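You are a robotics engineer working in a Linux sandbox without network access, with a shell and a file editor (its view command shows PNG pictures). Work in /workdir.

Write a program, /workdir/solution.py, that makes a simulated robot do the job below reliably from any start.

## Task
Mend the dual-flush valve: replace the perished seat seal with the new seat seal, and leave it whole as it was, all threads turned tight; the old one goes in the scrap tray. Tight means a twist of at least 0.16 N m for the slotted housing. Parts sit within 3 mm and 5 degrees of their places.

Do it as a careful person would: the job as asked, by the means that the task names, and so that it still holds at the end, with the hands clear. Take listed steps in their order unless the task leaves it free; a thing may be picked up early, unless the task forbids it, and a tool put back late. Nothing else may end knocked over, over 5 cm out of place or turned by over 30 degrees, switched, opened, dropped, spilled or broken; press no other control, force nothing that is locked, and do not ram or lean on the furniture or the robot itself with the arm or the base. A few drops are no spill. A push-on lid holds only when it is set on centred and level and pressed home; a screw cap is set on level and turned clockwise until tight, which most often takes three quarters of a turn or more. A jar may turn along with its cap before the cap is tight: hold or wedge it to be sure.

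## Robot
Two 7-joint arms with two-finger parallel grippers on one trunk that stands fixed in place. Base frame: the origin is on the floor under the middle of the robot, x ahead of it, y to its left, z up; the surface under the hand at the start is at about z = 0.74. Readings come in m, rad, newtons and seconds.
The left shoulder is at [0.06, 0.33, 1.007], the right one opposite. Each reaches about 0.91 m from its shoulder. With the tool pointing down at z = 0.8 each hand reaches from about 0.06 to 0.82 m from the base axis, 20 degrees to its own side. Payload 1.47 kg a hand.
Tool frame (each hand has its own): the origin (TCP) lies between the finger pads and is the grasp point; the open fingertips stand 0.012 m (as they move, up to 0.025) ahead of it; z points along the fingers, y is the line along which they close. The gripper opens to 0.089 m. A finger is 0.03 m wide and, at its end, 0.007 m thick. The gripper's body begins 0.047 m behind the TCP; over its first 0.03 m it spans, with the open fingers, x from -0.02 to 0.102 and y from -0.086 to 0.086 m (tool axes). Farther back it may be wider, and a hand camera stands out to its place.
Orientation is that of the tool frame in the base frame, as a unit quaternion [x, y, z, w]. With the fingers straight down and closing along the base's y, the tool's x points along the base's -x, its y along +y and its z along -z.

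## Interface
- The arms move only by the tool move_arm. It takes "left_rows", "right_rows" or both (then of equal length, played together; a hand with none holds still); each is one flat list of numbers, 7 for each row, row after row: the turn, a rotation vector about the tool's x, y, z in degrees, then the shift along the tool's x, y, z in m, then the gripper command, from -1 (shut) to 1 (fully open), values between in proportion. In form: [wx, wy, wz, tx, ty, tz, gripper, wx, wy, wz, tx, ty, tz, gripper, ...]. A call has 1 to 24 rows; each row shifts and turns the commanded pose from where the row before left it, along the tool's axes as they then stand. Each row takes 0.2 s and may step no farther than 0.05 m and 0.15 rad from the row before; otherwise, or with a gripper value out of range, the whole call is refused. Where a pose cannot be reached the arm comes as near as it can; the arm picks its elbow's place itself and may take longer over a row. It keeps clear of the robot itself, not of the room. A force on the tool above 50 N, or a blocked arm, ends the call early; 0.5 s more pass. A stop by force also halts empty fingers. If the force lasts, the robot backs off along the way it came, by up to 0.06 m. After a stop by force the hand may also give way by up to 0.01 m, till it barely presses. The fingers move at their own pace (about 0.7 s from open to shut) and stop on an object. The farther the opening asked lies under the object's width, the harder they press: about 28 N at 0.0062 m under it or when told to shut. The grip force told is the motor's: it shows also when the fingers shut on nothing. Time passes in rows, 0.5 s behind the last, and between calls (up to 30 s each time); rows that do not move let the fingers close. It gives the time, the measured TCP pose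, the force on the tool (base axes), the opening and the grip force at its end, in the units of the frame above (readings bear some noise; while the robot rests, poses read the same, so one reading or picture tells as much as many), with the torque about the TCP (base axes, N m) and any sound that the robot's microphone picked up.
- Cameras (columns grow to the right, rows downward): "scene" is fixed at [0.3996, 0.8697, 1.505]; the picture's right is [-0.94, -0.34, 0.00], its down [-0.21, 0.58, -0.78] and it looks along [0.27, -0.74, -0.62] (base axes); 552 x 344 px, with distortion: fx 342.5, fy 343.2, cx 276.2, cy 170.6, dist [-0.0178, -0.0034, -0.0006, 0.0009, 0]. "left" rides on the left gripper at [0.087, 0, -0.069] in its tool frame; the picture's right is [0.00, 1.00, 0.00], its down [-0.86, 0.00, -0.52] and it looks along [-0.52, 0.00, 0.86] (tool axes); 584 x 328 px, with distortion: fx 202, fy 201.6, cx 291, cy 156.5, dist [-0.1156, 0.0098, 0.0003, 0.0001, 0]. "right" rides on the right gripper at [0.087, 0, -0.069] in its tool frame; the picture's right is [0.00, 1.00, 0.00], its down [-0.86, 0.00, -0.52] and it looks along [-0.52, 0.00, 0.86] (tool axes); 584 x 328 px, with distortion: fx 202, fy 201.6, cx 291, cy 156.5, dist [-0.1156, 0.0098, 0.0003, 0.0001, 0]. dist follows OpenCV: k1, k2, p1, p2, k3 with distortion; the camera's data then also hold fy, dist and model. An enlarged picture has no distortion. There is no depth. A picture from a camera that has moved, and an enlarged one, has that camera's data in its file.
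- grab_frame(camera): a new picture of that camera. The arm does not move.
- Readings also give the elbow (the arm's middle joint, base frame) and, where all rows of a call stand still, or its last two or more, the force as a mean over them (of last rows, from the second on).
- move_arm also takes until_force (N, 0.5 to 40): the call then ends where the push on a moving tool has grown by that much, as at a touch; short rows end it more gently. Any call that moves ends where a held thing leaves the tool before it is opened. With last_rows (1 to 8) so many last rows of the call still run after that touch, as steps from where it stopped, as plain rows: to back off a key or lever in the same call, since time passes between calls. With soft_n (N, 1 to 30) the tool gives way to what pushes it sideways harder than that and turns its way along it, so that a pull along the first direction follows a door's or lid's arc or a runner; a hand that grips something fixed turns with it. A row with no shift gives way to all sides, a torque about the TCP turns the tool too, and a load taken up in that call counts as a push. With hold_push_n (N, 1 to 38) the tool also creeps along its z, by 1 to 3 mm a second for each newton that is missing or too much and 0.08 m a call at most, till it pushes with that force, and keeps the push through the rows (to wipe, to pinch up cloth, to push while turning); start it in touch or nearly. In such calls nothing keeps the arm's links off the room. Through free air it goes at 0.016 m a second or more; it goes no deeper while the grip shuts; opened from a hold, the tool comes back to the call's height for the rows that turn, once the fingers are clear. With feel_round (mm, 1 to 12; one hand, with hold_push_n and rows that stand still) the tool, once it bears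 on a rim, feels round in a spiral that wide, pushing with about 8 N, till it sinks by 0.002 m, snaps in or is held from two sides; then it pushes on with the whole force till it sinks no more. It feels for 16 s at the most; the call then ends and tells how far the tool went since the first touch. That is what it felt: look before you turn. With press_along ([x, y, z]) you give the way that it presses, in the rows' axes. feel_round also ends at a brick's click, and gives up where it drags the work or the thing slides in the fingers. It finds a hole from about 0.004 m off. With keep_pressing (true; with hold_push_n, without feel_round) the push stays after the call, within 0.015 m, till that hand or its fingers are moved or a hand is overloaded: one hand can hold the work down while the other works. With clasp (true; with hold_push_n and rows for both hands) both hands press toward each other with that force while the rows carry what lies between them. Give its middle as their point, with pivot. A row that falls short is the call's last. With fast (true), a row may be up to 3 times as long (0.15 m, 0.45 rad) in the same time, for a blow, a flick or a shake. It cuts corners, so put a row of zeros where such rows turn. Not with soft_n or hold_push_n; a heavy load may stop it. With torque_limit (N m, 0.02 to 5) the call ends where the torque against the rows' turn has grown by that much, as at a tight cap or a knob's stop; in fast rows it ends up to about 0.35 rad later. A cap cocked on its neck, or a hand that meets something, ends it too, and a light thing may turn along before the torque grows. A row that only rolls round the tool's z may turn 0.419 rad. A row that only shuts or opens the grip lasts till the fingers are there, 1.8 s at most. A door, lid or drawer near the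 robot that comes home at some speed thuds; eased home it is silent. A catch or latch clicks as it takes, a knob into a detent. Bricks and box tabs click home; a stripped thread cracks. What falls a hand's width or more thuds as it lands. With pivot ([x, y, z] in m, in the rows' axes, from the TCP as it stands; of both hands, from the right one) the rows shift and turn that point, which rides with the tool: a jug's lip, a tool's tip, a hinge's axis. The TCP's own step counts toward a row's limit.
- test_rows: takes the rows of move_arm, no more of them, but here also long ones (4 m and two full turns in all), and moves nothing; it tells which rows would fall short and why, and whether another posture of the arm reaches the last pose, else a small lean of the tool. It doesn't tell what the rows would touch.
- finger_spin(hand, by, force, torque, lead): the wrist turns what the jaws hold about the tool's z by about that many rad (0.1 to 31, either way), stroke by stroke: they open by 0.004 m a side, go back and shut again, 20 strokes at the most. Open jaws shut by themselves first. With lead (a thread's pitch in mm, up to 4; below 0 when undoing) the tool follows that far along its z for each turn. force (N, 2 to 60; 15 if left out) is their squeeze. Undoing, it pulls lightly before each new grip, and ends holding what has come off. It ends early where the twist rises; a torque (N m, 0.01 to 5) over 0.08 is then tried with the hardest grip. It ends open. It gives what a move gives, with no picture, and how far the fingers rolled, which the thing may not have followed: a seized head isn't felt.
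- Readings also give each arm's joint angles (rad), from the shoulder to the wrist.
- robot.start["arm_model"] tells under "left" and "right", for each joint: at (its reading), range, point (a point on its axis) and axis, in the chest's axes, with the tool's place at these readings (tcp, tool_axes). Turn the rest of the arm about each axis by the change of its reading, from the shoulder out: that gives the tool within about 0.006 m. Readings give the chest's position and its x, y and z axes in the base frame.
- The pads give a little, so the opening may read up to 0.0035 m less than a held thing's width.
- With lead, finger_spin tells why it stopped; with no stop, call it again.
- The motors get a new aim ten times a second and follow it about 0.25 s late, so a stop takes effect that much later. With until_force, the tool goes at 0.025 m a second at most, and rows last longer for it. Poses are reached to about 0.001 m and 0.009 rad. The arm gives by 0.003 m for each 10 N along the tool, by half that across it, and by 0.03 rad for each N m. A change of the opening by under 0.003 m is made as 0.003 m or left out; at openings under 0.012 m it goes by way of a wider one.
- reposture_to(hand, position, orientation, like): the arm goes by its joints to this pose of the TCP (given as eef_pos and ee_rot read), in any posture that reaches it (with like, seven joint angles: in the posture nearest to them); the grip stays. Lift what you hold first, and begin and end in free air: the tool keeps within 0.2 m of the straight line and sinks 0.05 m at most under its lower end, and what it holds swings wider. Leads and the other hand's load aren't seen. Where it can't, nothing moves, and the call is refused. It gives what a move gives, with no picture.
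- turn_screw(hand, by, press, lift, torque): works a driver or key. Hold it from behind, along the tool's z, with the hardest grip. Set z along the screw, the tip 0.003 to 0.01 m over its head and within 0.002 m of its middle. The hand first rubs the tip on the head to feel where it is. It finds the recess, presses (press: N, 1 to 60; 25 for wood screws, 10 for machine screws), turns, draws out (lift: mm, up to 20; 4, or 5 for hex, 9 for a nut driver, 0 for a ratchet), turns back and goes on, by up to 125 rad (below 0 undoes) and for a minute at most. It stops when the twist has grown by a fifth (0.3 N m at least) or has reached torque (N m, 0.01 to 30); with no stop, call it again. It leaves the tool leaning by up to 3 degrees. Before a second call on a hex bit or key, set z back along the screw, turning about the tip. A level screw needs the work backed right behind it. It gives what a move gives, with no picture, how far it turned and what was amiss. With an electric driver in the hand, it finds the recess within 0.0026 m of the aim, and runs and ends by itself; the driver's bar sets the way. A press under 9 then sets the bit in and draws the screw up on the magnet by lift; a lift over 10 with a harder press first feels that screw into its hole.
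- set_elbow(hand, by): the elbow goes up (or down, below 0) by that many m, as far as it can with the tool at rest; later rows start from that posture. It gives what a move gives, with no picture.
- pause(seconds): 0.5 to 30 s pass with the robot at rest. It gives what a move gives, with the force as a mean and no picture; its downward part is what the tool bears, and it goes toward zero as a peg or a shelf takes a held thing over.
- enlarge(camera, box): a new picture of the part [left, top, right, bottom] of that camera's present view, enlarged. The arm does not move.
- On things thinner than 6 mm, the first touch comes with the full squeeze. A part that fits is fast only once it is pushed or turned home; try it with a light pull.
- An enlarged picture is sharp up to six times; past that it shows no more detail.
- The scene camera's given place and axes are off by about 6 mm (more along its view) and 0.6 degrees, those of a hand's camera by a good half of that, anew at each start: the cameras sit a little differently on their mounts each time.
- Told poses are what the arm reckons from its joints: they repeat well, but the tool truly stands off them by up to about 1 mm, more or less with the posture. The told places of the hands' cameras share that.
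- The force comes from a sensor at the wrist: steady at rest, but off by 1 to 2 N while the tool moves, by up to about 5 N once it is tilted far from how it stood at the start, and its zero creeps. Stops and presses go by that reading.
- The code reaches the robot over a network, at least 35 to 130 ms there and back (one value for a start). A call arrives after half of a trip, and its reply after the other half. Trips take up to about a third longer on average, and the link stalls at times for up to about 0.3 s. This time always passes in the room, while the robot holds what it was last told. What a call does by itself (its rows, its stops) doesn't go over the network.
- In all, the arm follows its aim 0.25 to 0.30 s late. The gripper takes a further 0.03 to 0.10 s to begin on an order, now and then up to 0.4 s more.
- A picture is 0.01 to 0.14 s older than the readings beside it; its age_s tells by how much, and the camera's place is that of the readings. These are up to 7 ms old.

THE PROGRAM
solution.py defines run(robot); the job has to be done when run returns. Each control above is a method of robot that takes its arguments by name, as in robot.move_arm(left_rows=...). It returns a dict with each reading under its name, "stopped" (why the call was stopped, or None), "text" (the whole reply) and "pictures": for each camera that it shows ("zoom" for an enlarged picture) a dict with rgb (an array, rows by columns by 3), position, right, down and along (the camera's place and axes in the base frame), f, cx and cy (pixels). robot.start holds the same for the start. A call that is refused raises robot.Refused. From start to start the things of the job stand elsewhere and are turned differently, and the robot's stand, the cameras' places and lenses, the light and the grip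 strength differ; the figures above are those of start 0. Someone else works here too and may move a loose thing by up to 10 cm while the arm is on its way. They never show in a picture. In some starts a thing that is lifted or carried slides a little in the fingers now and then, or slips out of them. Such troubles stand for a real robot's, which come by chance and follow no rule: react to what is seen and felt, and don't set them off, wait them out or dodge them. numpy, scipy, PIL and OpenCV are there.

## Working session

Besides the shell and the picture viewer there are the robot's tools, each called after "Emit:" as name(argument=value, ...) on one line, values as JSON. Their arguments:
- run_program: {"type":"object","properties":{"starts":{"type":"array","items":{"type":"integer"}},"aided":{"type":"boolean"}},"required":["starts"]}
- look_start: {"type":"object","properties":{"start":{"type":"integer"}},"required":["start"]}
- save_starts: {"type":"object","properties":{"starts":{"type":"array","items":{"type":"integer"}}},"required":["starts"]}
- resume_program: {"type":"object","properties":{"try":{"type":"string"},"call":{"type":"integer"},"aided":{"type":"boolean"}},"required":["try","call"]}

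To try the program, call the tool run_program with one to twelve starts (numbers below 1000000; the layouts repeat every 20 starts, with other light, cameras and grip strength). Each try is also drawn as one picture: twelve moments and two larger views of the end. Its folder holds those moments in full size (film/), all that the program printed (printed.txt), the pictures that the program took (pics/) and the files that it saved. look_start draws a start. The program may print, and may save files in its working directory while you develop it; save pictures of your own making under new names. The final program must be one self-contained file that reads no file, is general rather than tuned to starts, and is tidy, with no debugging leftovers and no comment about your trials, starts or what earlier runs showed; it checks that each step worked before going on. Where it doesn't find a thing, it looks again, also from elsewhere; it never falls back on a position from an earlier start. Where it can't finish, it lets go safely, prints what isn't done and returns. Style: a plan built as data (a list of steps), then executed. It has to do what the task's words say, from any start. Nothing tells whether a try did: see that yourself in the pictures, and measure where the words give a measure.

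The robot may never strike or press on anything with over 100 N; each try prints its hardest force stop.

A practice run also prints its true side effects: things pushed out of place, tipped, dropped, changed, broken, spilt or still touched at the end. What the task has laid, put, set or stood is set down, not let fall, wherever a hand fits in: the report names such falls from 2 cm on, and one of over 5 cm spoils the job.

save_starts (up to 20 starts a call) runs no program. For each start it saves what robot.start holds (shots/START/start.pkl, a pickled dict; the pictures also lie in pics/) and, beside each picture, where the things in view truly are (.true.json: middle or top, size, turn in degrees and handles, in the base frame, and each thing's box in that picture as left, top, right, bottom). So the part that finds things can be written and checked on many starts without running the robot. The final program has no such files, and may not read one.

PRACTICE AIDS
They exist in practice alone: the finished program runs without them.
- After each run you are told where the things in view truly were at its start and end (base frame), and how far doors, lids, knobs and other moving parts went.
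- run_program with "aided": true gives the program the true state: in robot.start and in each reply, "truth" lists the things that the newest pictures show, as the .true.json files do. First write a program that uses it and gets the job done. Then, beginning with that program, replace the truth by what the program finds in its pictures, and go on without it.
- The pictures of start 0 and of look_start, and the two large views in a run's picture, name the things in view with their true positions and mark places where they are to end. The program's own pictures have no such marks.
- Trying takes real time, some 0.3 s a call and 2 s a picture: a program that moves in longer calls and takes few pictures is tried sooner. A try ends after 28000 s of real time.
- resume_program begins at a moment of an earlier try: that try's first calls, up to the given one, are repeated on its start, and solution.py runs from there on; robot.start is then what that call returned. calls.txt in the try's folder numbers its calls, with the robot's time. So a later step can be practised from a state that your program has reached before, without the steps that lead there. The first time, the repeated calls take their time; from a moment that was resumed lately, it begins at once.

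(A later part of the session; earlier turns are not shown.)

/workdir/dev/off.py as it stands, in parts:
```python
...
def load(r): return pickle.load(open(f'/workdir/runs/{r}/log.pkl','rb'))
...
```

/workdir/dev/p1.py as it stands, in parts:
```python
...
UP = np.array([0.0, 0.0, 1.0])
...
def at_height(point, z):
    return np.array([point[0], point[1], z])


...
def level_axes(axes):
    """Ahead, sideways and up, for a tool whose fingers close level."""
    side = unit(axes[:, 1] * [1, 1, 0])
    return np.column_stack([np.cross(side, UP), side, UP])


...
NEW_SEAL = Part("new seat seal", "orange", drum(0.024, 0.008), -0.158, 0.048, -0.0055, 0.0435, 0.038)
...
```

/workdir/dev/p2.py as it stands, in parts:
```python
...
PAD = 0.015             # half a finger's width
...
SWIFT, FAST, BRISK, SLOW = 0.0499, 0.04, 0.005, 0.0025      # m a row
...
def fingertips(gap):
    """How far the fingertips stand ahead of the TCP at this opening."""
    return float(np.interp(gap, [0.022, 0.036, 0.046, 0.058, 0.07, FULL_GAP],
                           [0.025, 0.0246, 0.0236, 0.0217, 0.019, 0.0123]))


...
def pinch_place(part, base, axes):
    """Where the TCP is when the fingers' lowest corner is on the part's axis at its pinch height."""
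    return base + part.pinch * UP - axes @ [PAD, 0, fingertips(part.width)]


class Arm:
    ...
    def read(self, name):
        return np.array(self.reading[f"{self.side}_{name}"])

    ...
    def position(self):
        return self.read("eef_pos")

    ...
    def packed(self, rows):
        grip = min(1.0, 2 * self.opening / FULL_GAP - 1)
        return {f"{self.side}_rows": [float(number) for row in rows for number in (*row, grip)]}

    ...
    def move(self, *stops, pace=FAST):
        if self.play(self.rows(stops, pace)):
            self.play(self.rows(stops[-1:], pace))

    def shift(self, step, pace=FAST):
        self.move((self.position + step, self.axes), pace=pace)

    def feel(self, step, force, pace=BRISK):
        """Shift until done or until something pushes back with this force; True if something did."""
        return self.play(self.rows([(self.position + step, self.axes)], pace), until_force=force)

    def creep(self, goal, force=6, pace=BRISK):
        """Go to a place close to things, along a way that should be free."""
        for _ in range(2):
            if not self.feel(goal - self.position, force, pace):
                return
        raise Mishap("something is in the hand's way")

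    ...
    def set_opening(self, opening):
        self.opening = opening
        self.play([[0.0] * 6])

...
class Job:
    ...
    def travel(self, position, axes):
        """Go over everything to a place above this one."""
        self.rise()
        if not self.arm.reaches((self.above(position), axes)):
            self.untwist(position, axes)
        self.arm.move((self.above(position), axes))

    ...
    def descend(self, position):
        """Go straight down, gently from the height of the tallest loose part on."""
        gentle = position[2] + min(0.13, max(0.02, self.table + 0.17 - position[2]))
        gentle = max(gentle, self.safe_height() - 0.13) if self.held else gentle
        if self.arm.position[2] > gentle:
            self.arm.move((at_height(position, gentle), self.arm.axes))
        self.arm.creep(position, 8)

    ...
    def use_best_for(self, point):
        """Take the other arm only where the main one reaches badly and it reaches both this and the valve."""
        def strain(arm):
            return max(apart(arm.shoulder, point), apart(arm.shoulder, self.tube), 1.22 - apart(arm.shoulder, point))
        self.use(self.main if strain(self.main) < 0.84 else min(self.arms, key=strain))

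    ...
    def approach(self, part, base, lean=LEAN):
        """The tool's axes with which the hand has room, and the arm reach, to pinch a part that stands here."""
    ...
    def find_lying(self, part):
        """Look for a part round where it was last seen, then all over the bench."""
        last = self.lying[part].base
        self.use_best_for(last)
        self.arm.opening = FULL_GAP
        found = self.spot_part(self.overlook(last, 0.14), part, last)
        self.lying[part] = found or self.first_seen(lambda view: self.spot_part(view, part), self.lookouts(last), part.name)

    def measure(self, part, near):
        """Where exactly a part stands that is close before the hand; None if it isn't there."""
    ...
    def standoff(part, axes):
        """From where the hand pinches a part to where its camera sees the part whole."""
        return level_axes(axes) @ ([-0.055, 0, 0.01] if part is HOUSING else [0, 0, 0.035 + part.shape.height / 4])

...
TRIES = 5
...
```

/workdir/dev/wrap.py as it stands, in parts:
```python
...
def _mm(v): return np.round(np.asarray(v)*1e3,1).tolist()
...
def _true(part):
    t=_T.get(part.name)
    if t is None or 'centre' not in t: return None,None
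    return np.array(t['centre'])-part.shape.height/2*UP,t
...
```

```bash
cd /workdir; python3 - <<'E'
import pickle
L=pickle.load(open('runs/027_start22/log.pkl','rb'))
names={}
for e in L:
    for k,v in e['truth'].items(): names.setdefault(k,v)
for k,v in names.items(): print(v)
E
cat runs/027_start22/dev.txt | head -150
```

```text
{'name': 'new seat seal', 'centre': [0.599, 0.244, 0.76], 'size': [0.048, 0.048, 0.008], 'yaw': -64.0, 'tilt': 0, 'foot_top_z': [0.756, 0.764]}
{'name': 'stop collar', 'centre': [0.61, -0.04, 0.934], 'size': [0.038, 0.038, 0.018], 'yaw': -90.0, 'tilt': 0, 'foot_top_z': [0.925, 0.943]}
{'name': 'slotted housing', 'centre': [0.61, -0.04, 0.865], 'size': [0.059, 0.059, 0.12], 'yaw': -90.0, 'tilt': 0, 'foot_top_z': [0.805, 0.925]}
{'name': 'top cap', 'centre': [0.61, -0.04, 0.974], 'size': [0.031, 0.031, 0.022], 'yaw': -90.0, 'tilt': 0, 'foot_top_z': [0.963, 0.985]}
{'name': 'perished seat seal', 'centre': [0.61, -0.04, 0.825], 'size': [0.048, 0.048, 0.008], 'yaw': -90.0, 'tilt': 0, 'foot_top_z': [0.821, 0.829]}
{'name': 'scrap', 'top': [0.649, -0.351, 0.744], 'size': [0.124, 0.124], 'yaw': -115.0}
{'name': 'repair stand', 'centre': [0.61, -0.04, 0.859], 'size': [0.16, 0.16, 0.239], 'yaw': -90.0, 'tilt': 0, 'foot_top_z': [0.74, 0.979]}
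{'name': 'dual-flush valve leaflet', 'centre': [0.856, 0.085, 0.873], 'size': [0.42, 0.193, 0.265], 'yaw': -77.0, 'tilt': 0, 'foot_top_z': [0.74, 1.005]}
{'name': 'new seal board', 'centre': [0.59, 0.24, 0.75], 'size': [0.11, 0.12, 0.021], 'yaw': -64.0, 'tilt': 0, 'foot_top_z': [0.74, 0.761]}
{'name': 'scrap tray', 'centre': [0.649, -0.351, 0.757], 'size': [0.13, 0.13, 0.035], 'yaw': -115.0, 'tilt': 0, 'foot_top_z': [0.74, 0.775]}
{'name': 'half-flush float', 'centre': [0.61, -0.04, 0.865], 'size': [0.045, 0.045, 0.04], 'yaw': -90.0, 'tilt': 0, 'foot_top_z': [0.845, 0.885]}
{'name': 'ballast ring', 'centre': [0.61, -0.04, 0.891], 'size': [0.036, 0.036, 0.012], 'yaw': -90.0, 'tilt': 0, 'foot_top_z': [0.885, 0.897]}
{'name': 'work t-shirt', 'centre': [0.64, -0.709, 0.786], 'corners': [[0.549, -0.642, 0.801], [0.58, -0.818, 0.755], [0.78, -0.779, 0.748], [0.691, -0.582, 0.748]], 'top_z': 0.886, 'own_corners': [[0.642, -0.832, 0.748], [0.62, -0.694, 0.745], [0.766, -0.801, 0.746], [0.578, -0.782, 0.745]], 'lies_open': 0.13, 'neck': [0.67, -0.58, 0.748]}
{'name': 'laundry tub', 'centre': [0.66, -0.7, 0.77], 'size': [0.34, 0.28, 0.06], 'yaw': 0.0, 'tilt': 0, 'foot_top_z': [0.74, 0.8]}
{'name': 'lift disc', 'centre': [0.611, -0.039, 1.005], 'size': [0.046, 0.046, 0.016], 'yaw': -90.0, 'tilt': 0, 'foot_top_z': [0.997, 1.013]}
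# find the valve, the new seal and the scrap tray t=0 call=0
  tray [3.9, -3.2]
  spot new seat  t=9.8 q=0.89 tilt=0.0 err=[-1.8, -1.3, 0.0] T=0 yaw=-64.0
  tube err [0.9, -0.6, 0.4] right
# take off the top cap t=13.9 call=18
   ! t=24.2 ['heard: pop']
  hand top cap t=25.2 q=0.87 tilt=0.6 err=[0.7, -0.2, 0.5] T=0 yaw=-90.0
     slide [-0.9, -0.1, 0.4] gap 0.0304 gf 27.4
  spot at [-0.18  0.1 ]
  near top cap t=41.5 q=0.98 tilt=0.0 err=[-0.2, -1.5, 0.7] T=0 yaw=-71.0
# take off the stop collar t=41.5 call=39
  hand stop coll t=55.4 q=0.84 tilt=0.1 err=[0.4, -0.8, 0.3] T=0 yaw=-90.0
     slide [-0.6, -0.1, 0.1] gap 0.0372 gf 27.5
  spot at [-0.1  -0.18]
  near stop coll t=71.8 q=1.00 tilt=0.0 err=[0.6, -0.5, 0.6] T=0 yaw=-104.0
# unscrew the housing t=71.8 call=60
  palm -46.6 [0.74, 0.57, -0.35, 1.39, 0.2, 1.21, -2.97]
  unstraddle wound -0.2 T [ 0.03 -0.03  0.  ] grips 0
# take off the housing t=125.1 call=91
  hand slotted h t=139.9 q=0.87 tilt=0.3 err=[0.1, -1.3, 1.0] T=0 yaw=-72.0
     slide [-0.2, -0.3, 2.0] gap 0.0578 gf 27.8
  spot at [-0.28  0.26]
  near slotted h t=158.0 q=0.89 tilt=0.0 err=[0.1, -0.7, 0.9] T=0 yaw=-36.0
# take off the ballast ring t=158.0 call=112
  hand ballast r t=173.0 q=0.89 tilt=0.1 err=[0.9, -0.8, 0.6] T=0 yaw=-90.0
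     slide [0.1, 0.0, -0.6] gap 0.0353 gf 28.1
  spot at [-0.28  0.14]
  near ballast r t=189.6 q=0.86 tilt=0.0 err=[0.8, -0.7, -0.2] T=0 yaw=-60.0
# take off the float t=189.6 call=133
  hand half-flus t=206.1 q=0.80 tilt=0.4 err=[0.1, -0.7, 0.7] T=1 yaw=-88.0
     slide [-1.7, -0.1, 1.0] gap 0.0441 gf 27.7
  spot at [-0.1  -0.44]
  near half-flus t=223.6 q=0.80 tilt=0.0 err=[0.8, -0.3, 0.6] T=0 yaw=-137.0
# take off the lift disc t=223.6 call=154
  hand lift disc t=243.5 q=0.87 tilt=0.1 err=[0.4, -0.7, 0.5] T=0 yaw=-90.0
     slide [-0.4, -0.1, 0.5] gap 0.0312 gf 27.8
  spot at [-0.32  0.4 ]
  near lift disc t=261.2 q=0.93 tilt=0.0 err=[0.1, -1.3, 0.1] T=0 yaw=-57.0
# lay the perished seal in the scrap tray t=261.2 call=175
  hand perished  t=279.2 q=0.64 tilt=1.0 err=[-0.4, -0.7, 1.7] T=2 yaw=-90.0
     slide [0.3, -0.1, -0.6] gap 0.0304 gf 12.8
  tray [4.5, -0.1]
  tray [5.7, -0.8]
  spot perished  t=300.5 q=1.00 tilt=0.0 err=[4.0, 1.1, -3.6] T=0 yaw=-120.0
# fit the new seal t=300.5 call=202
  spot new seat  t=303.7 q=1.00 tilt=0.0 err=[-0.6, -0.8, 0.4] T=0 yaw=-64.0
  near new seat  t=311.4 q=1.00 tilt=0.0 err=[1.3, -0.1, 0.4] T=0 yaw=-64.0
   ! t=318.6 ['stopped in row 1 (right hand): the held thing left the tool; the commanded pose is now the measured one']
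  hand new seat  t=320.4 q=0.71 tilt=1.5 err=[-0.7, -0.2, 0.3] T=1 yaw=-65.0
     slide [0.7, -0.2, -5.0] gap 0.0376 gf 4.4
  hand new seat  t=326.6 q=0.94 tilt=1.0 err=[-0.4, -0.8, 0.9] T=1 yaw=-84.0
     slide [0.8, -0.2, -4.8] gap 0.0376 gf 4.6
  down 0.3 [-0.1  0.2  0. ] stops 2
  seat new seat  t=346.3 q=0.89 tilt=0.3 err=[1.8, -0.6, 0.7] T=0 yaw=-85.0
     level 0.3
# fit the lift disc t=346.3 call=234
  spot lift disc t=350.8 q=0.78 tilt=0.0 err=[0.4, -0.3, 0.4] T=0 yaw=-57.0
  near lift disc t=358.5 q=0.94 tilt=0.0 err=[0.3, -1.1, 0.3] T=0 yaw=-57.0
  hand lift disc t=365.6 q=0.78 tilt=0.1 err=[0.4, -0.3, 0.4] T=0 yaw=-57.0
     slide [0.1, -0.1, 0.4] gap 0.0315 gf 27.7
  hand lift disc t=372.5 q=0.90 tilt=0.3 err=[-0.1, -0.3, 0.7] T=0 yaw=-92.0
     slide [-0.0, -0.2, 0.4] gap 0.0315 gf 27.9
  down 0.8 [-0.3  0.3  0.3] stops 1
  seat lift disc t=391.9 q=0.83 tilt=1.3 err=[0.7, -0.8, -0.8] T=0 yaw=-91.0
     level -1.2
# fit the float t=391.9 call=265
  spot half-flus t=396.6 q=1.00 tilt=0.0 err=[-0.1, 0.3, 0.4] T=0 yaw=-137.0
  near half-flus t=404.1 q=0.80 tilt=0.0 err=[0.7, -0.3, 0.6] T=0 yaw=-137.0
  hand half-flus t=411.6 q=0.70 tilt=0.1 err=[-0.1, -0.7, 0.4] T=0 yaw=-137.0
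     slide [-0.0, -0.1, 1.3] gap 0.0445 gf 27.7
  hand half-flus t=418.8 q=0.78 tilt=3.0 err=[0.9, -0.5, 1.1] T=3 yaw=-91.0
     slide [1.7, -0.1, -0.6] gap 0.0445 gf 27.4
  down 1.3 [-2.8 -0.5  1. ] stops 2
  seat half-flus t=438.1 q=0.95 tilt=1.2 err=[1.0, -0.9, 1.0] T=0 yaw=-91.0
     level 0.6
# fit the ballast ring t=438.1 call=297
  spot ballast r t=441.7 q=1.00 tilt=0.0 err=[-2.1, -0.6, 0.4] T=0 yaw=-60.0
  near ballast r t=449.5 q=0.89 tilt=0.0 err=[0.9, -0.5, 0.2] T=0 yaw=-60.0
  hand ballast r t=456.3 q=0.79 tilt=0.2 err=[1.8, -0.6, 0.4] T=0 yaw=-60.0
     slide [-0.3, 0.0, 0.3] gap 0.0353 gf 28.0
  hand ballast r t=462.4 q=0.84 tilt=0.6 err=[0.9, -0.1, 1.0] T=1 yaw=-90.0
     slide [-0.1, 0.0, 0.5] gap 0.0353 gf 28.4
  down 0.9 [-0.2  0.2  0.2] stops 1
  seat ballast r t=477.1 q=0.84 tilt=3.1 err=[1.7, -0.2, -1.8] T=0 yaw=-90.0
     level -2.2
# fit the housing t=477.1 call=327
   ! t=478.6 ['test_rows', 'right hand would fall short: row 1 (row 1: joint 1, 7 at its end (1 is at the shoulder); short by 0.113 m and 0.314 rad; another posture of the arm re']
   ! t=482.4 ['reposture_to', '']
  spot slotted h t=483.4 q=1.00 tilt=0.0 err=[1.5, -0.9, 0.4] T=0 yaw=-36.0
  near slotted h t=489.3 q=0.87 tilt=0.0 err=[0.1, -0.7, 1.2] T=0 yaw=-36.0
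  hand slotted h t=497.9 q=0.88 tilt=0.1 err=[0.4, -1.2, 0.9] T=0 yaw=-36.0
     slide [-0.4, -0.3, 0.1] gap 0.0578 gf 27.4
  hand slotted h t=504.6 q=0.86 tilt=0.5 err=[-0.5, -1.0, 0.7] T=0 yaw=-72.0
     slide [-0.5, 0.0, 0.2] gap 0.0578 gf 28.7
  down 0.7 [ 0.1 -0.1 -0.2] stops 1
# screw the housing tight t=524.6 call=359
  palm -46.4 [0.77, 0.59, -0.4, 1.37, 0.23, 1.23, -2.99]
   ! t=568.8 ['stopped in row 20 (right hand): the torque grew by the amount asked; the commanded pose is now the measured one']
  unstraddle wound 225.2 T [-0.02 -0.04  0.27] grips 3
# fit the stop collar t=580.4 call=387
  spot stop coll t=583.4 q=1.00 tilt=0.0 err=[0.1, 0.5, 0.4] T=0 yaw=-104.0
  near stop coll t=591.1 q=1.00 tilt=0.0 err=[1.0, -0.4, 0.6] T=0 yaw=-104.0
  hand stop coll t=598.0 q=0.84 tilt=0.3 err=[0.5, -0.6, 1.1] T=0 yaw=-104.0
     slide [0.0, 0.0, 0.1] gap 0.0372 gf 28.3
  hand stop coll t=603.9 q=0.92 tilt=0.2 err=[0.2, -0.8, 0.6] T=1 yaw=-90.0
     slide [0.2, -0.0, 0.1] gap 0.0372 gf 28.1
  down 0.7 [-0.4  0.2  0.2] stops 1
  seat stop coll t=615.6 q=0.93 tilt=1.6 err=[0.1, -0.2, 0.4] T=0 yaw=-90.0
     level -0.1
# press on the top cap t=615.6 call=416
  spot top cap t=618.6 q=1.00 tilt=0.0 err=[-0.1, -0.3, 0.4] T=0 yaw=-71.0
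  near top cap t=626.1 q=0.98 tilt=0.0 err=[-0.4, -1.2, 1.0] T=0 yaw=-71.0
  hand top cap t=633.4 q=0.82 tilt=0.2 err=[0.6, -0.4, 1.1] T=0 yaw=-71.0
     slide [0.6, -0.0, 0.1] gap 0.0304 gf 28.2
  hand top cap t=639.2 q=0.82 tilt=0.8 err=[0.4, -0.3, 0.6] T=1 yaw=-90.0
     slide [0.8, -0.1, 0.1] gap 0.0304 gf 27.2
   ! t=649.6 ['heard: snap']
  down 0.3 [-4.  -1.3 11.2] stops 2
  seat top cap t=653.4 q=0.93 tilt=0.1 err=[0.8, -0.4, 0.7] T=0 yaw=-90.0
     level 0.3
# take the hands clear t=653.4 call=449
The valve is mended.
```

```bash
cd /workdir; cat > dev/x6.py <<'E'

def experiment(job):
    arm=job.arm; part=NEW_SEAL; robot=job.robot
    job.find_lying(part); near=job.lying[part].base; job.use_best_for(near); arm=job.arm
    axes=job.approach(part,near); arm.opening=part.opening
    waiting=pinch_place(part,near,axes)+job.standoff(part,axes); job.travel(waiting,axes); job.descend(waiting)
    V=[('A',0.0435,0.039,False,-0.0055),('B',0.037,0.0499,False,-0.0055),('C',0.033,0.0499,False,-0.0055),('D',0.033,0.08,True,-0.0055),('E',0.037,0.0499,False,-0.007),('F',0.033,0.0499,False,-0.007),('G',0.030,0.0499,False,-0.006),('H',0.037,0.08,True,-0.0065)]
    k=int(abs(robot.start['left_eef_pos'][0])*1e4+abs(robot.start['right_eef_pos'][1])*1e4)
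    def tr():
        robot.grab_frame(camera=arm.side); B,t=_true(part); return B,t,_T.get('new seal board')
    B0,t0,b0=tr()
    for rep in range(16):
        name,sq,step,fast,pinch=V[(k+rep)%len(V)]
        found=job.measure(part,near)
        if not found or _true(part)[1]['tilt']>3: print('X lost',_true(part)); return
        near=found.base
        pos=pinch_place(part,found.base,axes)+(pinch-part.pinch)*UP
        arm.creep(at_height(pos,arm.position[2])); arm.creep(pos+0.005*UP,4)
        if arm.feel(pos-arm.position,3,SLOW): arm.shift(0.001*UP)
        B1,t1,b1=tr(); p1=arm.position
        arm.set_opening(sq); g0=arm.gap; f0=float(arm.read('gripper_force')); B2,t2,b2=tr()
        rows=[[0,0,0,*(step*UP@arm.axes)]]
        arm.reading=robot.move_arm(**arm.packed(rows),fast=fast); al=bool(arm.reading['stopped']); heard=[l for l in arm.reading['text'].split('\n') if 'heard' in l]
        B3,t3,b3=tr(); dz=arm.position[2]-p1[2]
        d=_mm(level_axes(axes).T@((B3-B1)-(arm.position-p1)))
        print('X',name,'first' if rep==0 else '','cornerz',_mm(p1[2]+(axes@[PAD,0,fingertips(0.048)])[2]-B1[2]),'closed',g0,f0,'tilt',t2['tilt'],'up',_mm(dz),'slide',d,'tilt',t3['tilt'],'gap',arm.gap,float(arm.read('gripper_force')),'alarm' if al else '',heard,'board',_mm(np.array(b3['centre'])-b1['centre']),b3['tilt'])
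        home=B0+np.array(b3['centre'])-b0['centre']; home[2]=0.756
        if B3[2]>0.766:
            p=arm.position+home-B3
            for _ in range(2):
                try: arm.move((p+0.010*UP,axes)); arm.feel(-0.012*UP,3,0.003); break
                except Mishap: pass
        arm.opening=part.opening
        for _ in range(2):
            try: arm.set_opening(part.opening); arm.move((pinch_place(part,home,axes)+job.standoff(part,axes),axes)); break
            except Mishap: pass
        near=home
PLAN=[PLAN[0],('experiment',experiment)]; TRIES=1
E
cat dev/p1.py dev/p2.py dev/wrap.py dev/x6.py > solution.py; python3 -m py_compile solution.py
```

```text
(no output)
```

Emit:
run_program(starts=[0,1,2,3,4,5,6,7,8,9,10,11], aided=true)

```text
start 0: the program ran to its end; ended at 69 s after 79 calls; force stops 0; side effects: none; picture: runs/028_start0/film.png
truly, at the start (base frame, m): new seat seal middle [0.623, 0.455, 0.76], turned -83.0 degrees; stop collar middle [0.61, 0.16, 0.934], turned -90.0 degrees; slotted housing middle [0.61, 0.16, 0.865], turned -90.0 degrees; top cap middle [0.61, 0.16, 0.974], turned -90.0 degrees; perished seat seal middle [0.61, 0.16, 0.825], turned -90.0 degrees; scrap top [0.612, -0.101, 0.744], turned -57.0 degrees
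truly, at the end (base frame, m): new seat seal middle [0.622, 0.459, 0.761], turned -83.0 degrees; lift disc middle [0.61, 0.16, 0.837], turned -90.0 degrees; stop collar middle [0.61, 0.16, 0.934], turned -90.0 degrees; slotted housing middle [0.61, 0.16, 0.865], turned -90.0 degrees; top cap middle [0.61, 0.16, 0.974], turned -90.0 degrees; perished seat seal middle [0.61, 0.16, 0.825], turned -90.0 degrees; scrap top [0.612, -0.101, 0.744], turned -57.0 degrees; new seal board middle [0.613, 0.457, 0.75], turned -84.0 degrees; repair stand middle [0.61, 0.16, 0.859], turned -90.0 degrees; dual-flush valve leaflet middle [0.883, 0.263, 0.873], turned -91.0 degrees
The valve is mended.

start 1: the program ran to its end; ended at 72 s after 81 calls; force stops 0; side effects: none; picture: runs/028_start1/film.png
truly, at the start (base frame, m): new seat seal middle [0.684, 0.12, 0.76], turned -103.0 degrees; stop collar middle [0.66, -0.19, 0.934], turned -90.0 degrees; slotted housing middle [0.66, -0.19, 0.865], turned -90.0 degrees; top cap middle [0.66, -0.19, 0.974], turned -90.0 degrees; scrap top [0.666, -0.514, 0.744], turned -127.0 degrees
truly, at the end (base frame, m): new seat seal middle [0.684, 0.119, 0.761], turned -103.0 degrees; stop collar middle [0.66, -0.19, 0.934], turned -90.0 degrees; slotted housing middle [0.66, -0.19, 0.865], turned -90.0 degrees; top cap middle [0.66, -0.19, 0.974], turned -90.0 degrees; scrap top [0.666, -0.514, 0.744], turned -127.0 degrees; new seal board middle [0.673, 0.121, 0.75], turned -103.0 degrees; repair stand middle [0.66, -0.19, 0.859], turned -90.0 degrees; dual-flush valve leaflet middle [0.951, -0.095, 0.873], turned -88.0 degrees
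The valve is mended.

start 2: the program ran to its end; ended at 87 s after 94 calls; force stops 0; side effects: none; picture: runs/028_start2/film.png
truly, at the start (base frame, m): new seat seal middle [0.599, 0.245, 0.76], turned -64.0 degrees; stop collar middle [0.61, -0.04, 0.934], turned -90.0 degrees; slotted housing middle [0.61, -0.04, 0.865], turned -90.0 degrees; top cap middle [0.61, -0.04, 0.974], turned -90.0 degrees; scrap top [0.649, -0.351, 0.744], turned -115.0 degrees
truly, at the end (base frame, m): new seat seal middle [0.6, 0.247, 0.762], turned -68.0 degrees; stop collar middle [0.61, -0.04, 0.934], turned -90.0 degrees; slotted housing middle [0.61, -0.04, 0.865], turned -90.0 degrees; top cap middle [0.61, -0.04, 0.974], turned -90.0 degrees; scrap top [0.649, -0.351, 0.744], turned -115.0 degrees; new seal board middle [0.591, 0.241, 0.75], turned -65.0 degrees; repair stand middle [0.61, -0.04, 0.859], turned -90.0 degrees; dual-flush valve leaflet middle [0.856, 0.086, 0.873], turned -77.0 degrees
The valve is mended.

start 3: the program ran to its end; ended at 47 s after 55 calls; force stops 0; side effects: none; picture: runs/028_start3/film.png
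truly, at the start (base frame, m): new seat seal middle [0.608, 0.276, 0.76], turned -63.0 degrees; stop collar middle [0.61, -0.04, 0.934], turned -90.0 degrees; slotted housing middle [0.61, -0.04, 0.865], turned -90.0 degrees; top cap middle [0.61, -0.04, 0.974], turned -90.0 degrees; perished seat seal middle [0.61, -0.04, 0.825], turned -90.0 degrees; scrap top [0.659, -0.313, 0.744], turned -70.0 degrees
truly, at the end (base frame, m): new seat seal middle [0.607, 0.277, 0.762], turned -64.0 degrees; stop collar middle [0.61, -0.04, 0.934], turned -90.0 degrees; slotted housing middle [0.61, -0.04, 0.865], turned -90.0 degrees; top cap middle [0.61, -0.04, 0.974], turned -90.0 degrees; perished seat seal middle [0.61, -0.04, 0.825], turned -90.0 degrees; scrap top [0.659, -0.313, 0.744], turned -70.0 degrees; new seal board middle [0.599, 0.271, 0.75], turned -63.0 degrees; repair stand middle [0.61, -0.04, 0.859], turned -90.0 degrees; dual-flush valve leaflet middle [0.85, 0.041, 0.873], turned -85.0 degrees
The valve is mended.

start 4: the program ran to its end; ended at 59 s after 66 calls; force stops 0; side effects: none; picture: runs/028_start4/film.png
truly, at the start (base frame, m): new seat seal middle [0.676, 0.093, 0.76], turned -84.0 degrees; stop collar middle [0.66, -0.19, 0.934], turned -90.0 degrees; slotted housing middle [0.66, -0.19, 0.865], turned -90.0 degrees; top cap middle [0.66, -0.19, 0.974], turned -90.0 degrees; scrap top [0.68, -0.416, 0.744], turned -89.0 degrees
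truly, at the end (base frame, m): new seat seal middle [0.674, 0.097, 0.762], turned -83.0 degrees; stop collar middle [0.66, -0.19, 0.934], turned -90.0 degrees; slotted housing middle [0.66, -0.19, 0.865], turned -90.0 degrees; top cap middle [0.66, -0.19, 0.974], turned -90.0 degrees; scrap top [0.68, -0.416, 0.744], turned -89.0 degrees; new seal board middle [0.667, 0.091, 0.75], turned -84.0 degrees; dual-flush valve leaflet middle [0.899, -0.075, 0.873], turned -102.0 degrees; repair stand middle [0.66, -0.19, 0.859], turned -90.0 degrees
The valve is mended.

start 5: the program ran to its end; ended at 33 s after 40 calls; force stops 0; side effects: none; picture: runs/028_start5/film.png
truly, at the start (base frame, m): new seat seal middle [0.623, 0.428, 0.76], turned -80.0 degrees; stop collar middle [0.61, 0.16, 0.934], turned -90.0 degrees; slotted housing middle [0.61, 0.16, 0.865], turned -90.0 degrees; top cap middle [0.61, 0.16, 0.974], turned -90.0 degrees; scrap top [0.593, -0.108, 0.744], turned -75.0 degrees
truly, at the end (base frame, m): new seat seal middle [0.623, 0.428, 0.761], turned -79.0 degrees; lift disc middle [0.61, 0.16, 0.837], turned -90.0 degrees; stop collar middle [0.61, 0.16, 0.934], turned -90.0 degrees; slotted housing middle [0.61, 0.16, 0.865], turned -90.0 degrees; top cap middle [0.61, 0.16, 0.974], turned -90.0 degrees; perished seat seal middle [0.61, 0.16, 0.825], turned -90.0 degrees; scrap top [0.593, -0.108, 0.744], turned -75.0 degrees; new seal board middle [0.612, 0.427, 0.75], turned -80.0 degrees; repair stand middle [0.61, 0.16, 0.859], turned -90.0 degrees; dual-flush valve leaflet middle [0.864, 0.078, 0.873], turned -79.0 degrees
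The valve is mended.

start 6: the program ran to its end; ended at 142 s after 159 calls; force stops 0; side effects: none; picture: runs/028_start6/film.png
truly, at the start (base frame, m): new seat seal middle [0.654, -0.029, 0.76], turned -91.0 degrees; stop collar middle [0.61, -0.34, 0.934], turned -90.0 degrees; slotted housing middle [0.61, -0.34, 0.865], turned -90.0 degrees; top cap middle [0.61, -0.34, 0.974], turned -90.0 degrees; scrap top [0.592, -0.584, 0.744], turned -75.0 degrees
truly, at the end (base frame, m): new seat seal middle [0.655, -0.043, 0.76], turned -73.0 degrees; stop collar middle [0.61, -0.34, 0.934], turned -90.0 degrees; slotted housing middle [0.61, -0.34, 0.865], turned -90.0 degrees; top cap middle [0.61, -0.34, 0.974], turned -90.0 degrees; scrap top [0.592, -0.584, 0.744], turned -75.0 degrees; new seal board middle [0.644, -0.033, 0.75], turned -93.0 degrees; repair stand middle [0.61, -0.34, 0.859], turned -90.0 degrees; dual-flush valve leaflet middle [0.883, -0.3, 0.873], turned -96.0 degrees
The valve is mended.

start 7: the program ran to its end; ended at 214 s after 234 calls; force stops 0; side effects: none; picture: runs/028_start7/film.png
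truly, at the start (base frame, m): new seat seal middle [0.642, 0.372, 0.76], turned -82.0 degrees; stop collar middle [0.61, 0.06, 0.934], turned -90.0 degrees; slotted housing middle [0.61, 0.06, 0.865], turned -90.0 degrees; top cap middle [0.61, 0.06, 0.974], turned -90.0 degrees; scrap top [0.657, -0.233, 0.744], turned -59.0 degrees
truly, at the end (base frame, m): new seat seal middle [0.641, 0.376, 0.76], turned -80.0 degrees; lift disc middle [0.61, 0.06, 0.837], turned -90.0 degrees; stop collar middle [0.61, 0.06, 0.934], turned -90.0 degrees; slotted housing middle [0.61, 0.06, 0.865], turned -90.0 degrees; top cap middle [0.61, 0.06, 0.974], turned -90.0 degrees; perished seat seal middle [0.61, 0.06, 0.825], turned -90.0 degrees; scrap top [0.657, -0.233, 0.744], turned -59.0 degrees; new seal board middle [0.631, 0.374, 0.75], turned -82.0 degrees; dual-flush valve leaflet middle [0.862, 0.182, 0.873], turned -77.0 degrees; repair stand middle [0.61, 0.06, 0.859], turned -90.0 degrees
The valve is mended.

start 8: the program ran to its end; ended at 79 s after 81 calls; force stops 0; side effects: none; picture: runs/028_start8/film.png
truly, at the start (base frame, m): new seat seal middle [0.659, 0.198, 0.76], turned -94.0 degrees; stop collar middle [0.66, -0.09, 0.934], turned -90.0 degrees; slotted housing middle [0.66, -0.09, 0.865], turned -90.0 degrees; top cap middle [0.66, -0.09, 0.974], turned -90.0 degrees; scrap top [0.647, -0.344, 0.744], turned -64.0 degrees
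truly, at the end (base frame, m): new seat seal middle [0.66, 0.2, 0.761], turned -95.0 degrees; stop collar middle [0.66, -0.09, 0.934], turned -90.0 degrees; slotted housing middle [0.66, -0.09, 0.865], turned -90.0 degrees; top cap middle [0.66, -0.09, 0.974], turned -90.0 degrees; scrap top [0.647, -0.344, 0.744], turned -64.0 degrees; new seal board middle [0.65, 0.2, 0.75], turned -94.0 degrees; repair stand middle [0.66, -0.09, 0.859], turned -90.0 degrees; dual-flush valve leaflet middle [0.927, 0.001, 0.873], turned -82.0 degrees
The valve is mended.

start 9: the program ran to its end; ended at 37 s after 42 calls; force stops 0; side effects: none; picture: runs/028_start9/film.png
truly, at the start (base frame, m): new seat seal middle [0.634, 0.261, 0.76], turned -99.0 degrees; stop collar middle [0.61, -0.04, 0.934], turned -90.0 degrees; slotted housing middle [0.61, -0.04, 0.865], turned -90.0 degrees; top cap middle [0.61, -0.04, 0.974], turned -90.0 degrees; scrap top [0.617, -0.266, 0.744], turned -74.0 degrees
truly, at the end (base frame, m): new seat seal middle [0.633, 0.261, 0.762], turned -97.0 degrees; stop collar middle [0.61, -0.04, 0.934], turned -90.0 degrees; slotted housing middle [0.61, -0.04, 0.865], turned -90.0 degrees; top cap middle [0.61, -0.04, 0.974], turned -90.0 degrees; scrap top [0.617, -0.266, 0.744], turned -74.0 degrees; new seal board middle [0.625, 0.262, 0.75], turned -99.0 degrees; repair stand middle [0.61, -0.04, 0.859], turned -90.0 degrees; dual-flush valve leaflet middle [0.876, -0.042, 0.873], turned -96.0 degrees
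The valve is mended.

start 10: the program ran to its end; ended at 79 s after 81 calls; force stops 0; side effects: none; picture: runs/028_start10/film.png
truly, at the start (base frame, m): new seat seal middle [0.651, 0.123, 0.76], turned -93.0 degrees; stop collar middle [0.66, -0.19, 0.934], turned -90.0 degrees; slotted housing middle [0.66, -0.19, 0.865], turned -90.0 degrees; top cap middle [0.66, -0.19, 0.974], turned -90.0 degrees; scrap top [0.672, -0.462, 0.744], turned -83.0 degrees
truly, at the end (base frame, m): new seat seal middle [0.65, 0.126, 0.761], turned -92.0 degrees; stop collar middle [0.66, -0.19, 0.934], turned -90.0 degrees; slotted housing middle [0.66, -0.19, 0.865], turned -90.0 degrees; top cap middle [0.66, -0.19, 0.974], turned -90.0 degrees; scrap top [0.672, -0.462, 0.744], turned -83.0 degrees; new seal board middle [0.641, 0.125, 0.75], turned -93.0 degrees; repair stand middle [0.66, -0.19, 0.859], turned -90.0 degrees; dual-flush valve leaflet middle [0.947, -0.159, 0.873], turned -91.0 degrees
The valve is mended.

start 11: the program ran to its end; ended at 48 s after 53 calls; force stops 0; side effects: none; picture: runs/028_start11/film.png
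truly, at the start (base frame, m): new seat seal middle [0.625, 0.311, 0.76], turned -71.0 degrees; stop collar middle [0.61, 0.06, 0.934], turned -90.0 degrees; slotted housing middle [0.61, 0.06, 0.865], turned -90.0 degrees; top cap middle [0.61, 0.06, 0.974], turned -90.0 degrees; scrap top [0.628, -0.193, 0.744], turned -88.0 degrees
truly, at the end (base frame, m): new seat seal middle [0.621, 0.312, 0.762], turned -68.0 degrees; lift disc middle [0.61, 0.06, 0.837], turned -90.0 degrees; stop collar middle [0.61, 0.06, 0.934], turned -90.0 degrees; slotted housing middle [0.61, 0.06, 0.865], turned -90.0 degrees; top cap middle [0.61, 0.06, 0.974], turned -90.0 degrees; perished seat seal middle [0.61, 0.06, 0.825], turned -90.0 degrees; scrap top [0.628, -0.193, 0.744], turned -88.0 degrees; new seal board middle [0.614, 0.307, 0.75], turned -71.0 degrees; repair stand middle [0.61, 0.06, 0.859], turned -90.0 degrees; dual-flush valve leaflet middle [0.883, 0.031, 0.873], turned -89.0 degrees
The valve is mended.
```

```bash
cd /workdir; for i in 0 1 2 3 4 5 6 7 8 9 10 11; do echo "== $i"; grep -h '^X' runs/028_start$i/dev.txt | cut -c1-200; done
```

```text
== 0
X D first cornerz -4.9 closed 0.048 28.7 tilt 0 up 80.3 slide [1.7, 0.1, -2.3] tilt 0 gap 0.0351 6.3  [] board [-1.0, 0.0, 0.0] 0
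X E  cornerz -7.3 closed 0.048 24.2 tilt 2 up 49.9 slide [0.7, -0.0, -3.9] tilt 2 gap 0.0364 5.3  [] board [-2.0, 1.0, 0.0] 0
X F  cornerz -6.8 closed 0.0476 28.1 tilt 0 up 49.9 slide [1.2, 0.1, -2.9] tilt 0 gap 0.0356 5.9  [] board [-1.0, 3.0, 0.0] 0
X G  cornerz -5.3 closed 0.048 27.8 tilt 3 up 50.2 slide [1.3, -1.0, -1.2] tilt 2 gap 0.0328 9.4  [] board [1.0, -1.0, 0.0] 0
X lost (array([0.622, 0.459, 0.757]), {'name': 'new seat seal', 'centre': [0.622, 0.459, 0.761], 'size': [0.048, 0.048, 0.008], 'yaw': -83.0, 'tilt': 4, 'foot_top_z': [0.755, 0.768]})
== 1
X A first cornerz -7.2 closed 0.0472 11.0 tilt 1 up 39.6 slide [-0.4, 0.5, -2.6] tilt 0 gap 0.0432 1.7  [] board [-1.0, 0.0, 0.0] 0
X B  cornerz -6.5 closed 0.0472 25.7 tilt 1 up 49.2 slide [0.2, 0.2, -4.2] tilt 1 gap 0.0383 3.7  [] board [0.0, -1.0, 0.0] 0
X C  cornerz -6.6 closed 0.0468 28.4 tilt 0 up 49.4 slide [1.2, -0.3, -2.4] tilt 0 gap 0.0353 5.7  [] board [0.0, 0.0, 0.0] 0
X D  cornerz -5.4 closed 0.0472 27.1 tilt 1 up 78.9 slide [0.1, 0.5, -2.9] tilt 0 gap 0.0353 5.9  [] board [0.0, 0.0, 0.0] 0
X lost (array([0.684, 0.119, 0.757]), {'name': 'new seat seal', 'centre': [0.684, 0.119, 0.761], 'size': [0.048, 0.048, 0.008], 'yaw': -103.0, 'tilt': 4, 'foot_top_z': [0.755, 0.767]})
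== 2
X D first cornerz -4.3 closed 0.0476 27.9 tilt 1 up 77.7 slide [3.3, 0.6, -0.7] tilt 1 gap 0.0356 6.4  [] board [0.0, -1.0, 0.0] 0
X E  cornerz -6.2 closed 0.0476 25.0 tilt 0 up 48.0 slide [0.4, -0.3, -3.0] tilt 0 gap 0.0387 3.8  [] board [0.0, 0.0, 0.0] 0
X F  cornerz -6.6 closed 0.0476 27.8 tilt 0 up 47.9 slide [0.8, 1.4, -2.9] tilt 0 gap 0.0359 5.7  [] board [0.0, 0.0, 0.0] 0
X G  cornerz -6.3 closed 0.0476 28.1 tilt 2 up 50.1 slide [0.9, 0.2, -3.1] tilt 1 gap 0.0335 8.2  [] board [0.0, 1.0, 0.0] 0
X H  cornerz -6.4 closed 0.0473 25.9 tilt 0 up 76.8 slide [1.5, -0.3, -2.8] tilt 1 gap 0.0387 3.6  [] board [0.0, -1.0, 0.0] 0
X lost (array([0.6  , 0.247, 0.758]), {'name': 'new seat seal', 'centre': [0.6, 0.247, 0.762], 'size': [0.048, 0.048, 0.008], 'yaw': -68.0, 'tilt': 5, 'foot_top_z': [0.755, 0.769]})
== 3
X C first cornerz -5.6 closed 0.0476 27.6 tilt 0 up 46.0 slide [1.9, 0.2, -1.0] tilt 0 gap 0.0355 5.8  [] board [-1.0, 0.0, 0.0] 0
X D  cornerz -4.9 closed 0.0476 27.6 tilt 2 up 75.1 slide [2.3, -0.6, -1.1] tilt 2 gap 0.0355 6.7  [] board [0.0, -1.0, 0.0] 0
X lost (array([0.607, 0.277, 0.758]), {'name': 'new seat seal', 'centre': [0.607, 0.277, 0.762], 'size': [0.048, 0.048, 0.008], 'yaw': -64.0, 'tilt': 5, 'foot_top_z': [0.755, 0.769]})
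== 4
X B first cornerz -7.4 closed 0.0473 26.2 tilt 0 up 48.6 slide [0.4, -0.4, -3.6] tilt 1 gap 0.0384 3.8  [] board [0.0, -1.0, 0.0] 0
X C  cornerz -6.9 closed 0.0473 27.6 tilt 1 up 50.3 slide [1.2, 0.4, -2.3] tilt 1 gap 0.0343 6.6  [] board [0.0, 0.0, 0.0] 0
X D  cornerz -6.7 closed 0.0473 27.9 tilt 0 up 80.0 slide [-0.8, 4.6, -77.0] tilt 12 gap 0.0364 0.0  [] board [0.0, 0.0, 0.0] 0
X lost (array([0.674, 0.097, 0.758]), {'name': 'new seat seal', 'centre': [0.674, 0.097, 0.762], 'size': [0.048, 0.048, 0.008], 'yaw': -83.0, 'tilt': 12, 'foot_top_z': [0.752, 0.772]})
== 5
X C first cornerz -4.8 closed 0.0475 27.7 tilt 2 up 50.4 slide [1.5, 0.4, -1.4] tilt 2 gap 0.0356 8.3  [] board [0.0, 0.0, 0.0] 0
X lost (array([0.623, 0.428, 0.757]), {'name': 'new seat seal', 'centre': [0.623, 0.428, 0.761], 'size': [0.048, 0.048, 0.008], 'yaw': -79.0, 'tilt': 5, 'foot_top_z': [0.755, 0.768]})
== 6
X E first cornerz -6.5 closed 0.0472 24.2 tilt 1 up 50.3 slide [0.5, -0.8, -3.3] tilt 1 gap 0.0384 3.9  [] board [0.0, 0.0, 0.0] 0
X F  cornerz -6.4 closed 0.0472 26.4 tilt 2 up 49.5 slide [-0.1, -0.2, -1.5] tilt 1 gap 0.0351 4.7  [] board [0.0, -2.0, 0.0] 0
X G  cornerz -5.0 closed 0.0472 25.8 tilt 2 up 49.1 slide [0.6, 0.3, -2.1] tilt 2 gap 0.0323 9.3  [] board [0.0, 1.0, 0.0] 0
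X H  cornerz -7.1 closed 0.0468 23.6 tilt 0 up 79.1 slide [0.4, 0.2, -3.1] tilt 1 gap 0.0384 3.7  [] board [0.0, 0.0, 0.0] 0
X A  cornerz -5.5 closed 0.0472 12.7 tilt 0 up 38.2 slide [0.6, -0.8, -3.2] tilt 0 gap 0.0424 2.0  [] board [0.0, 0.0, 0.0] 0
X B  cornerz -5.0 closed 0.0472 23.0 tilt 1 up 49.6 slide [0.5, -1.2, -4.6] tilt 0 gap 0.0372 4.4  [] board [0.0, -1.0, 0.0] 0
X C  cornerz -5.6 closed 0.0472 25.6 tilt 0 up 50.2 slide [0.8, -0.9, -3.2] tilt 1 gap 0.0349 6.3  [] board [0.0, -1.0, 0.0] 0
X D  cornerz -6.5 closed 0.0472 26.0 tilt 0 up 80.7 slide [-0.5, 0.1, -3.7] tilt 1 gap 0.0349 5.8  [] board [-1.0, 0.0, 0.0] 0
X E  cornerz -7.4 closed 0.0472 23.1 tilt 0 up 50.2 slide [0.2, 0.8, -5.2] tilt 0 gap 0.0372 4.4  [] board [0.0, -1.0, 0.0] 0
X F  cornerz -7.0 closed 0.0472 25.8 tilt 0 up 50.0 slide [0.4, 0.4, -12.0] tilt 1 gap 0.034 0.1  [] board [0.0, 0.0, 0.0] 0
X lost (array([ 0.655, -0.043,  0.756]), {'name': 'new seat seal', 'centre': [0.655, -0.043, 0.76], 'size': [0.048, 0.048, 0.008], 'yaw': -73.0, 'tilt': 27, 'foot_top_z': [0.744, 0.777]})
== 7
X H first cornerz -6.4 closed 0.0473 25.8 tilt 0 up 79.8 slide [-0.5, -0.5, -3.8] tilt 1 gap 0.0385 3.6  [] board [-1.0, 0.0, 0.0] 0
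X A  cornerz -5.6 closed 0.0473 9.4 tilt 0 up 38.4 slide [0.3, 0.8, -4.4] tilt 1 gap 0.0436 1.4  [] board [0.0, 0.0, 0.0] 0
X B  cornerz -5.4 closed 0.0473 24.0 tilt 1 up 48.5 slide [1.5, 0.6, -1.5] tilt 2 gap 0.0387 3.1  [] board [-1.0, 1.0, 0.0] 0
X C  cornerz -6.4 closed 0.0473 27.6 tilt 1 up 48.8 slide [1.5, 0.3, -3.8] tilt 1 gap 0.0352 6.3  [] board [0.0, 0.0, 0.0] 0
X D  cornerz -5.6 closed 0.0473 27.9 tilt 0 up 79.6 slide [0.1, 0.5, -4.6] tilt 1 gap 0.0352 5.5  [] board [0.0, 0.0, 0.0] 0
X E  cornerz -7.2 closed 0.0473 25.6 tilt 3 up 49.1 slide [0.9, 1.2, -2.1] tilt 2 gap 0.0385 3.3  [] board [0.0, 2.0, 0.0] 0
X F  cornerz -7.6 closed 0.0473 27.9 tilt 2 up 49.7 slide [1.2, 1.8, -3.7] tilt 2 gap 0.0356 5.9  [] board [-1.0, 0.0, 0.0] 0
X G  cornerz -6.4 closed 0.0473 27.9 tilt 2 up 49.9 slide [1.5, -0.8, -1.9] tilt 2 gap 0.0332 8.2  [] board [0.0, 0.0, 0.0] 0
X H  cornerz -7.0 closed 0.0473 25.2 tilt 1 up 79.6 slide [1.1, 0.3, -2.6] tilt 1 gap 0.0385 3.9  [] board [-1.0, 0.0, 0.0] 0
X A  cornerz -5.9 closed 0.0473 9.6 tilt 2 up 39.1 slide [0.4, 0.1, -4.1] tilt 0 gap 0.0436 1.5 alarm [] board [0.0, 0.0, 0.0] 0
X B  cornerz -5.5 closed 0.0473 24.6 tilt 1 up 49.9 slide [0.6, 0.8, -2.9] tilt 1 gap 0.0387 3.7  [] board [0.0, 0.0, 0.0] 0
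X C  cornerz -5.3 closed 0.0473 28.1 tilt 0 up 48.8 slide [1.5, 0.8, -2.8] tilt 1 gap 0.0352 5.9  [] board [0.0, -1.0, 0.0] 0
X D  cornerz -5.3 closed 0.0473 27.3 tilt 0 up 80.3 slide [1.5, 0.1, -4.3] tilt 1 gap 0.0352 6.1  [] board [0.0, 1.0, 0.0] 0
X E  cornerz -7.4 closed 0.0473 26.4 tilt 0 up 49.9 slide [1.7, 1.2, -1.9] tilt 0 gap 0.0385 3.7  [] board [0.0, 0.0, 0.0] 0
X F  cornerz -6.3 closed 0.0473 28.2 tilt 2 up 49.1 slide [1.4, 2.1, -2.1] tilt 2 gap 0.0356 5.9  [] board [0.0, 0.0, 0.0] 0
X G  cornerz -6.0 closed 0.0473 27.7 tilt 0 up 48.8 slide [2.5, 0.4, -1.8] tilt 0 gap 0.0337 8.2  [] board [0.0, 0.0, 0.0] 0
== 8
X H first cornerz -6.2 closed 0.0476 26.4 tilt 2 up 75.2 slide [0.8, -0.5, 0.8] tilt 1 gap 0.0387 3.6  [] board [0.0, 0.0, 0.0] 0
X A  cornerz -5.5 closed 0.0476 13.6 tilt 1 up 36.5 slide [0.8, -0.5, -1.5] tilt 1 gap 0.0428 1.5  [] board [0.0, 0.0, 0.0] 0
X B  cornerz -5.3 closed 0.0476 26.8 tilt 0 up 47.7 slide [1.4, -0.1, -2.7] tilt 0 gap 0.0384 3.9  [] board [0.0, -1.0, 0.0] 0
X C  cornerz -6.5 closed 0.0476 28.7 tilt 1 up 47.4 slide [2.7, -0.2, 0.6] tilt 1 gap 0.0356 6.2  [] board [1.0, 0.0, 0.0] 0
X lost (array([0.66 , 0.2  , 0.757]), {'name': 'new seat seal', 'centre': [0.66, 0.2, 0.761], 'size': [0.048, 0.048, 0.008], 'yaw': -95.0, 'tilt': 4, 'foot_top_z': [0.755, 0.767]})
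== 9
X D first cornerz -6.1 closed 0.0476 28.1 tilt 0 up 75.1 slide [2.0, 0.5, -0.1] tilt 1 gap 0.0357 5.9  [] board [-1.0, -2.0, 0.0] 0
X lost (array([0.633, 0.261, 0.758]), {'name': 'new seat seal', 'centre': [0.633, 0.261, 0.762], 'size': [0.048, 0.048, 0.008], 'yaw': -97.0, 'tilt': 6, 'foot_top_z': [0.754, 0.769]})
== 10
X D first cornerz -4.5 closed 0.0479 27.9 tilt 0 up 77.7 slide [1.0, -0.3, -2.7] tilt 0 gap 0.0357 5.8  [] board [0.0, 0.0, 0.0] 0
X E  cornerz -6.1 closed 0.0475 25.6 tilt 0 up 47.8 slide [1.2, 0.1, -2.8] tilt 0 gap 0.0388 3.6  [] board [-1.0, 0.0, 0.0] 0
X F  cornerz -6.2 closed 0.0475 28.1 tilt 0 up 48.4 slide [1.1, 0.3, -1.4] tilt 0 gap 0.0361 5.4  [] board [0.0, 0.0, 0.0] 0
X G  cornerz -5.7 closed 0.0479 27.6 tilt 0 up 49.0 slide [1.0, 0.3, -3.0] tilt 1 gap 0.0334 8.4  [] board [-1.0, 1.0, 0.0] 0
X lost (array([0.65 , 0.126, 0.757]), {'name': 'new seat seal', 'centre': [0.65, 0.126, 0.761], 'size': [0.048, 0.048, 0.008], 'yaw': -92.0, 'tilt': 5, 'foot_top_z': [0.755, 0.768]})
== 11
X C first cornerz -4.7 closed 0.0477 28.3 tilt 0 up 49.7 slide [2.0, 0.7, -2.7] tilt 0 gap 0.0357 6.6  [] board [-1.0, 1.0, 0.0] 0
X D  cornerz -5.9 closed 0.0477 27.9 tilt 0 up 80.0 slide [1.8, -1.0, -4.0] tilt 0 gap 0.0357 5.7  [] board [-2.0, 0.0, 0.0] 0
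X lost (array([0.621, 0.312, 0.758]), {'name': 'new seat seal', 'centre': [0.621, 0.312, 0.762], 'size': [0.048, 0.048, 0.008], 'yaw': -68.0, 'tilt': 6, 'foot_top_z': [0.755, 0.769]})
```

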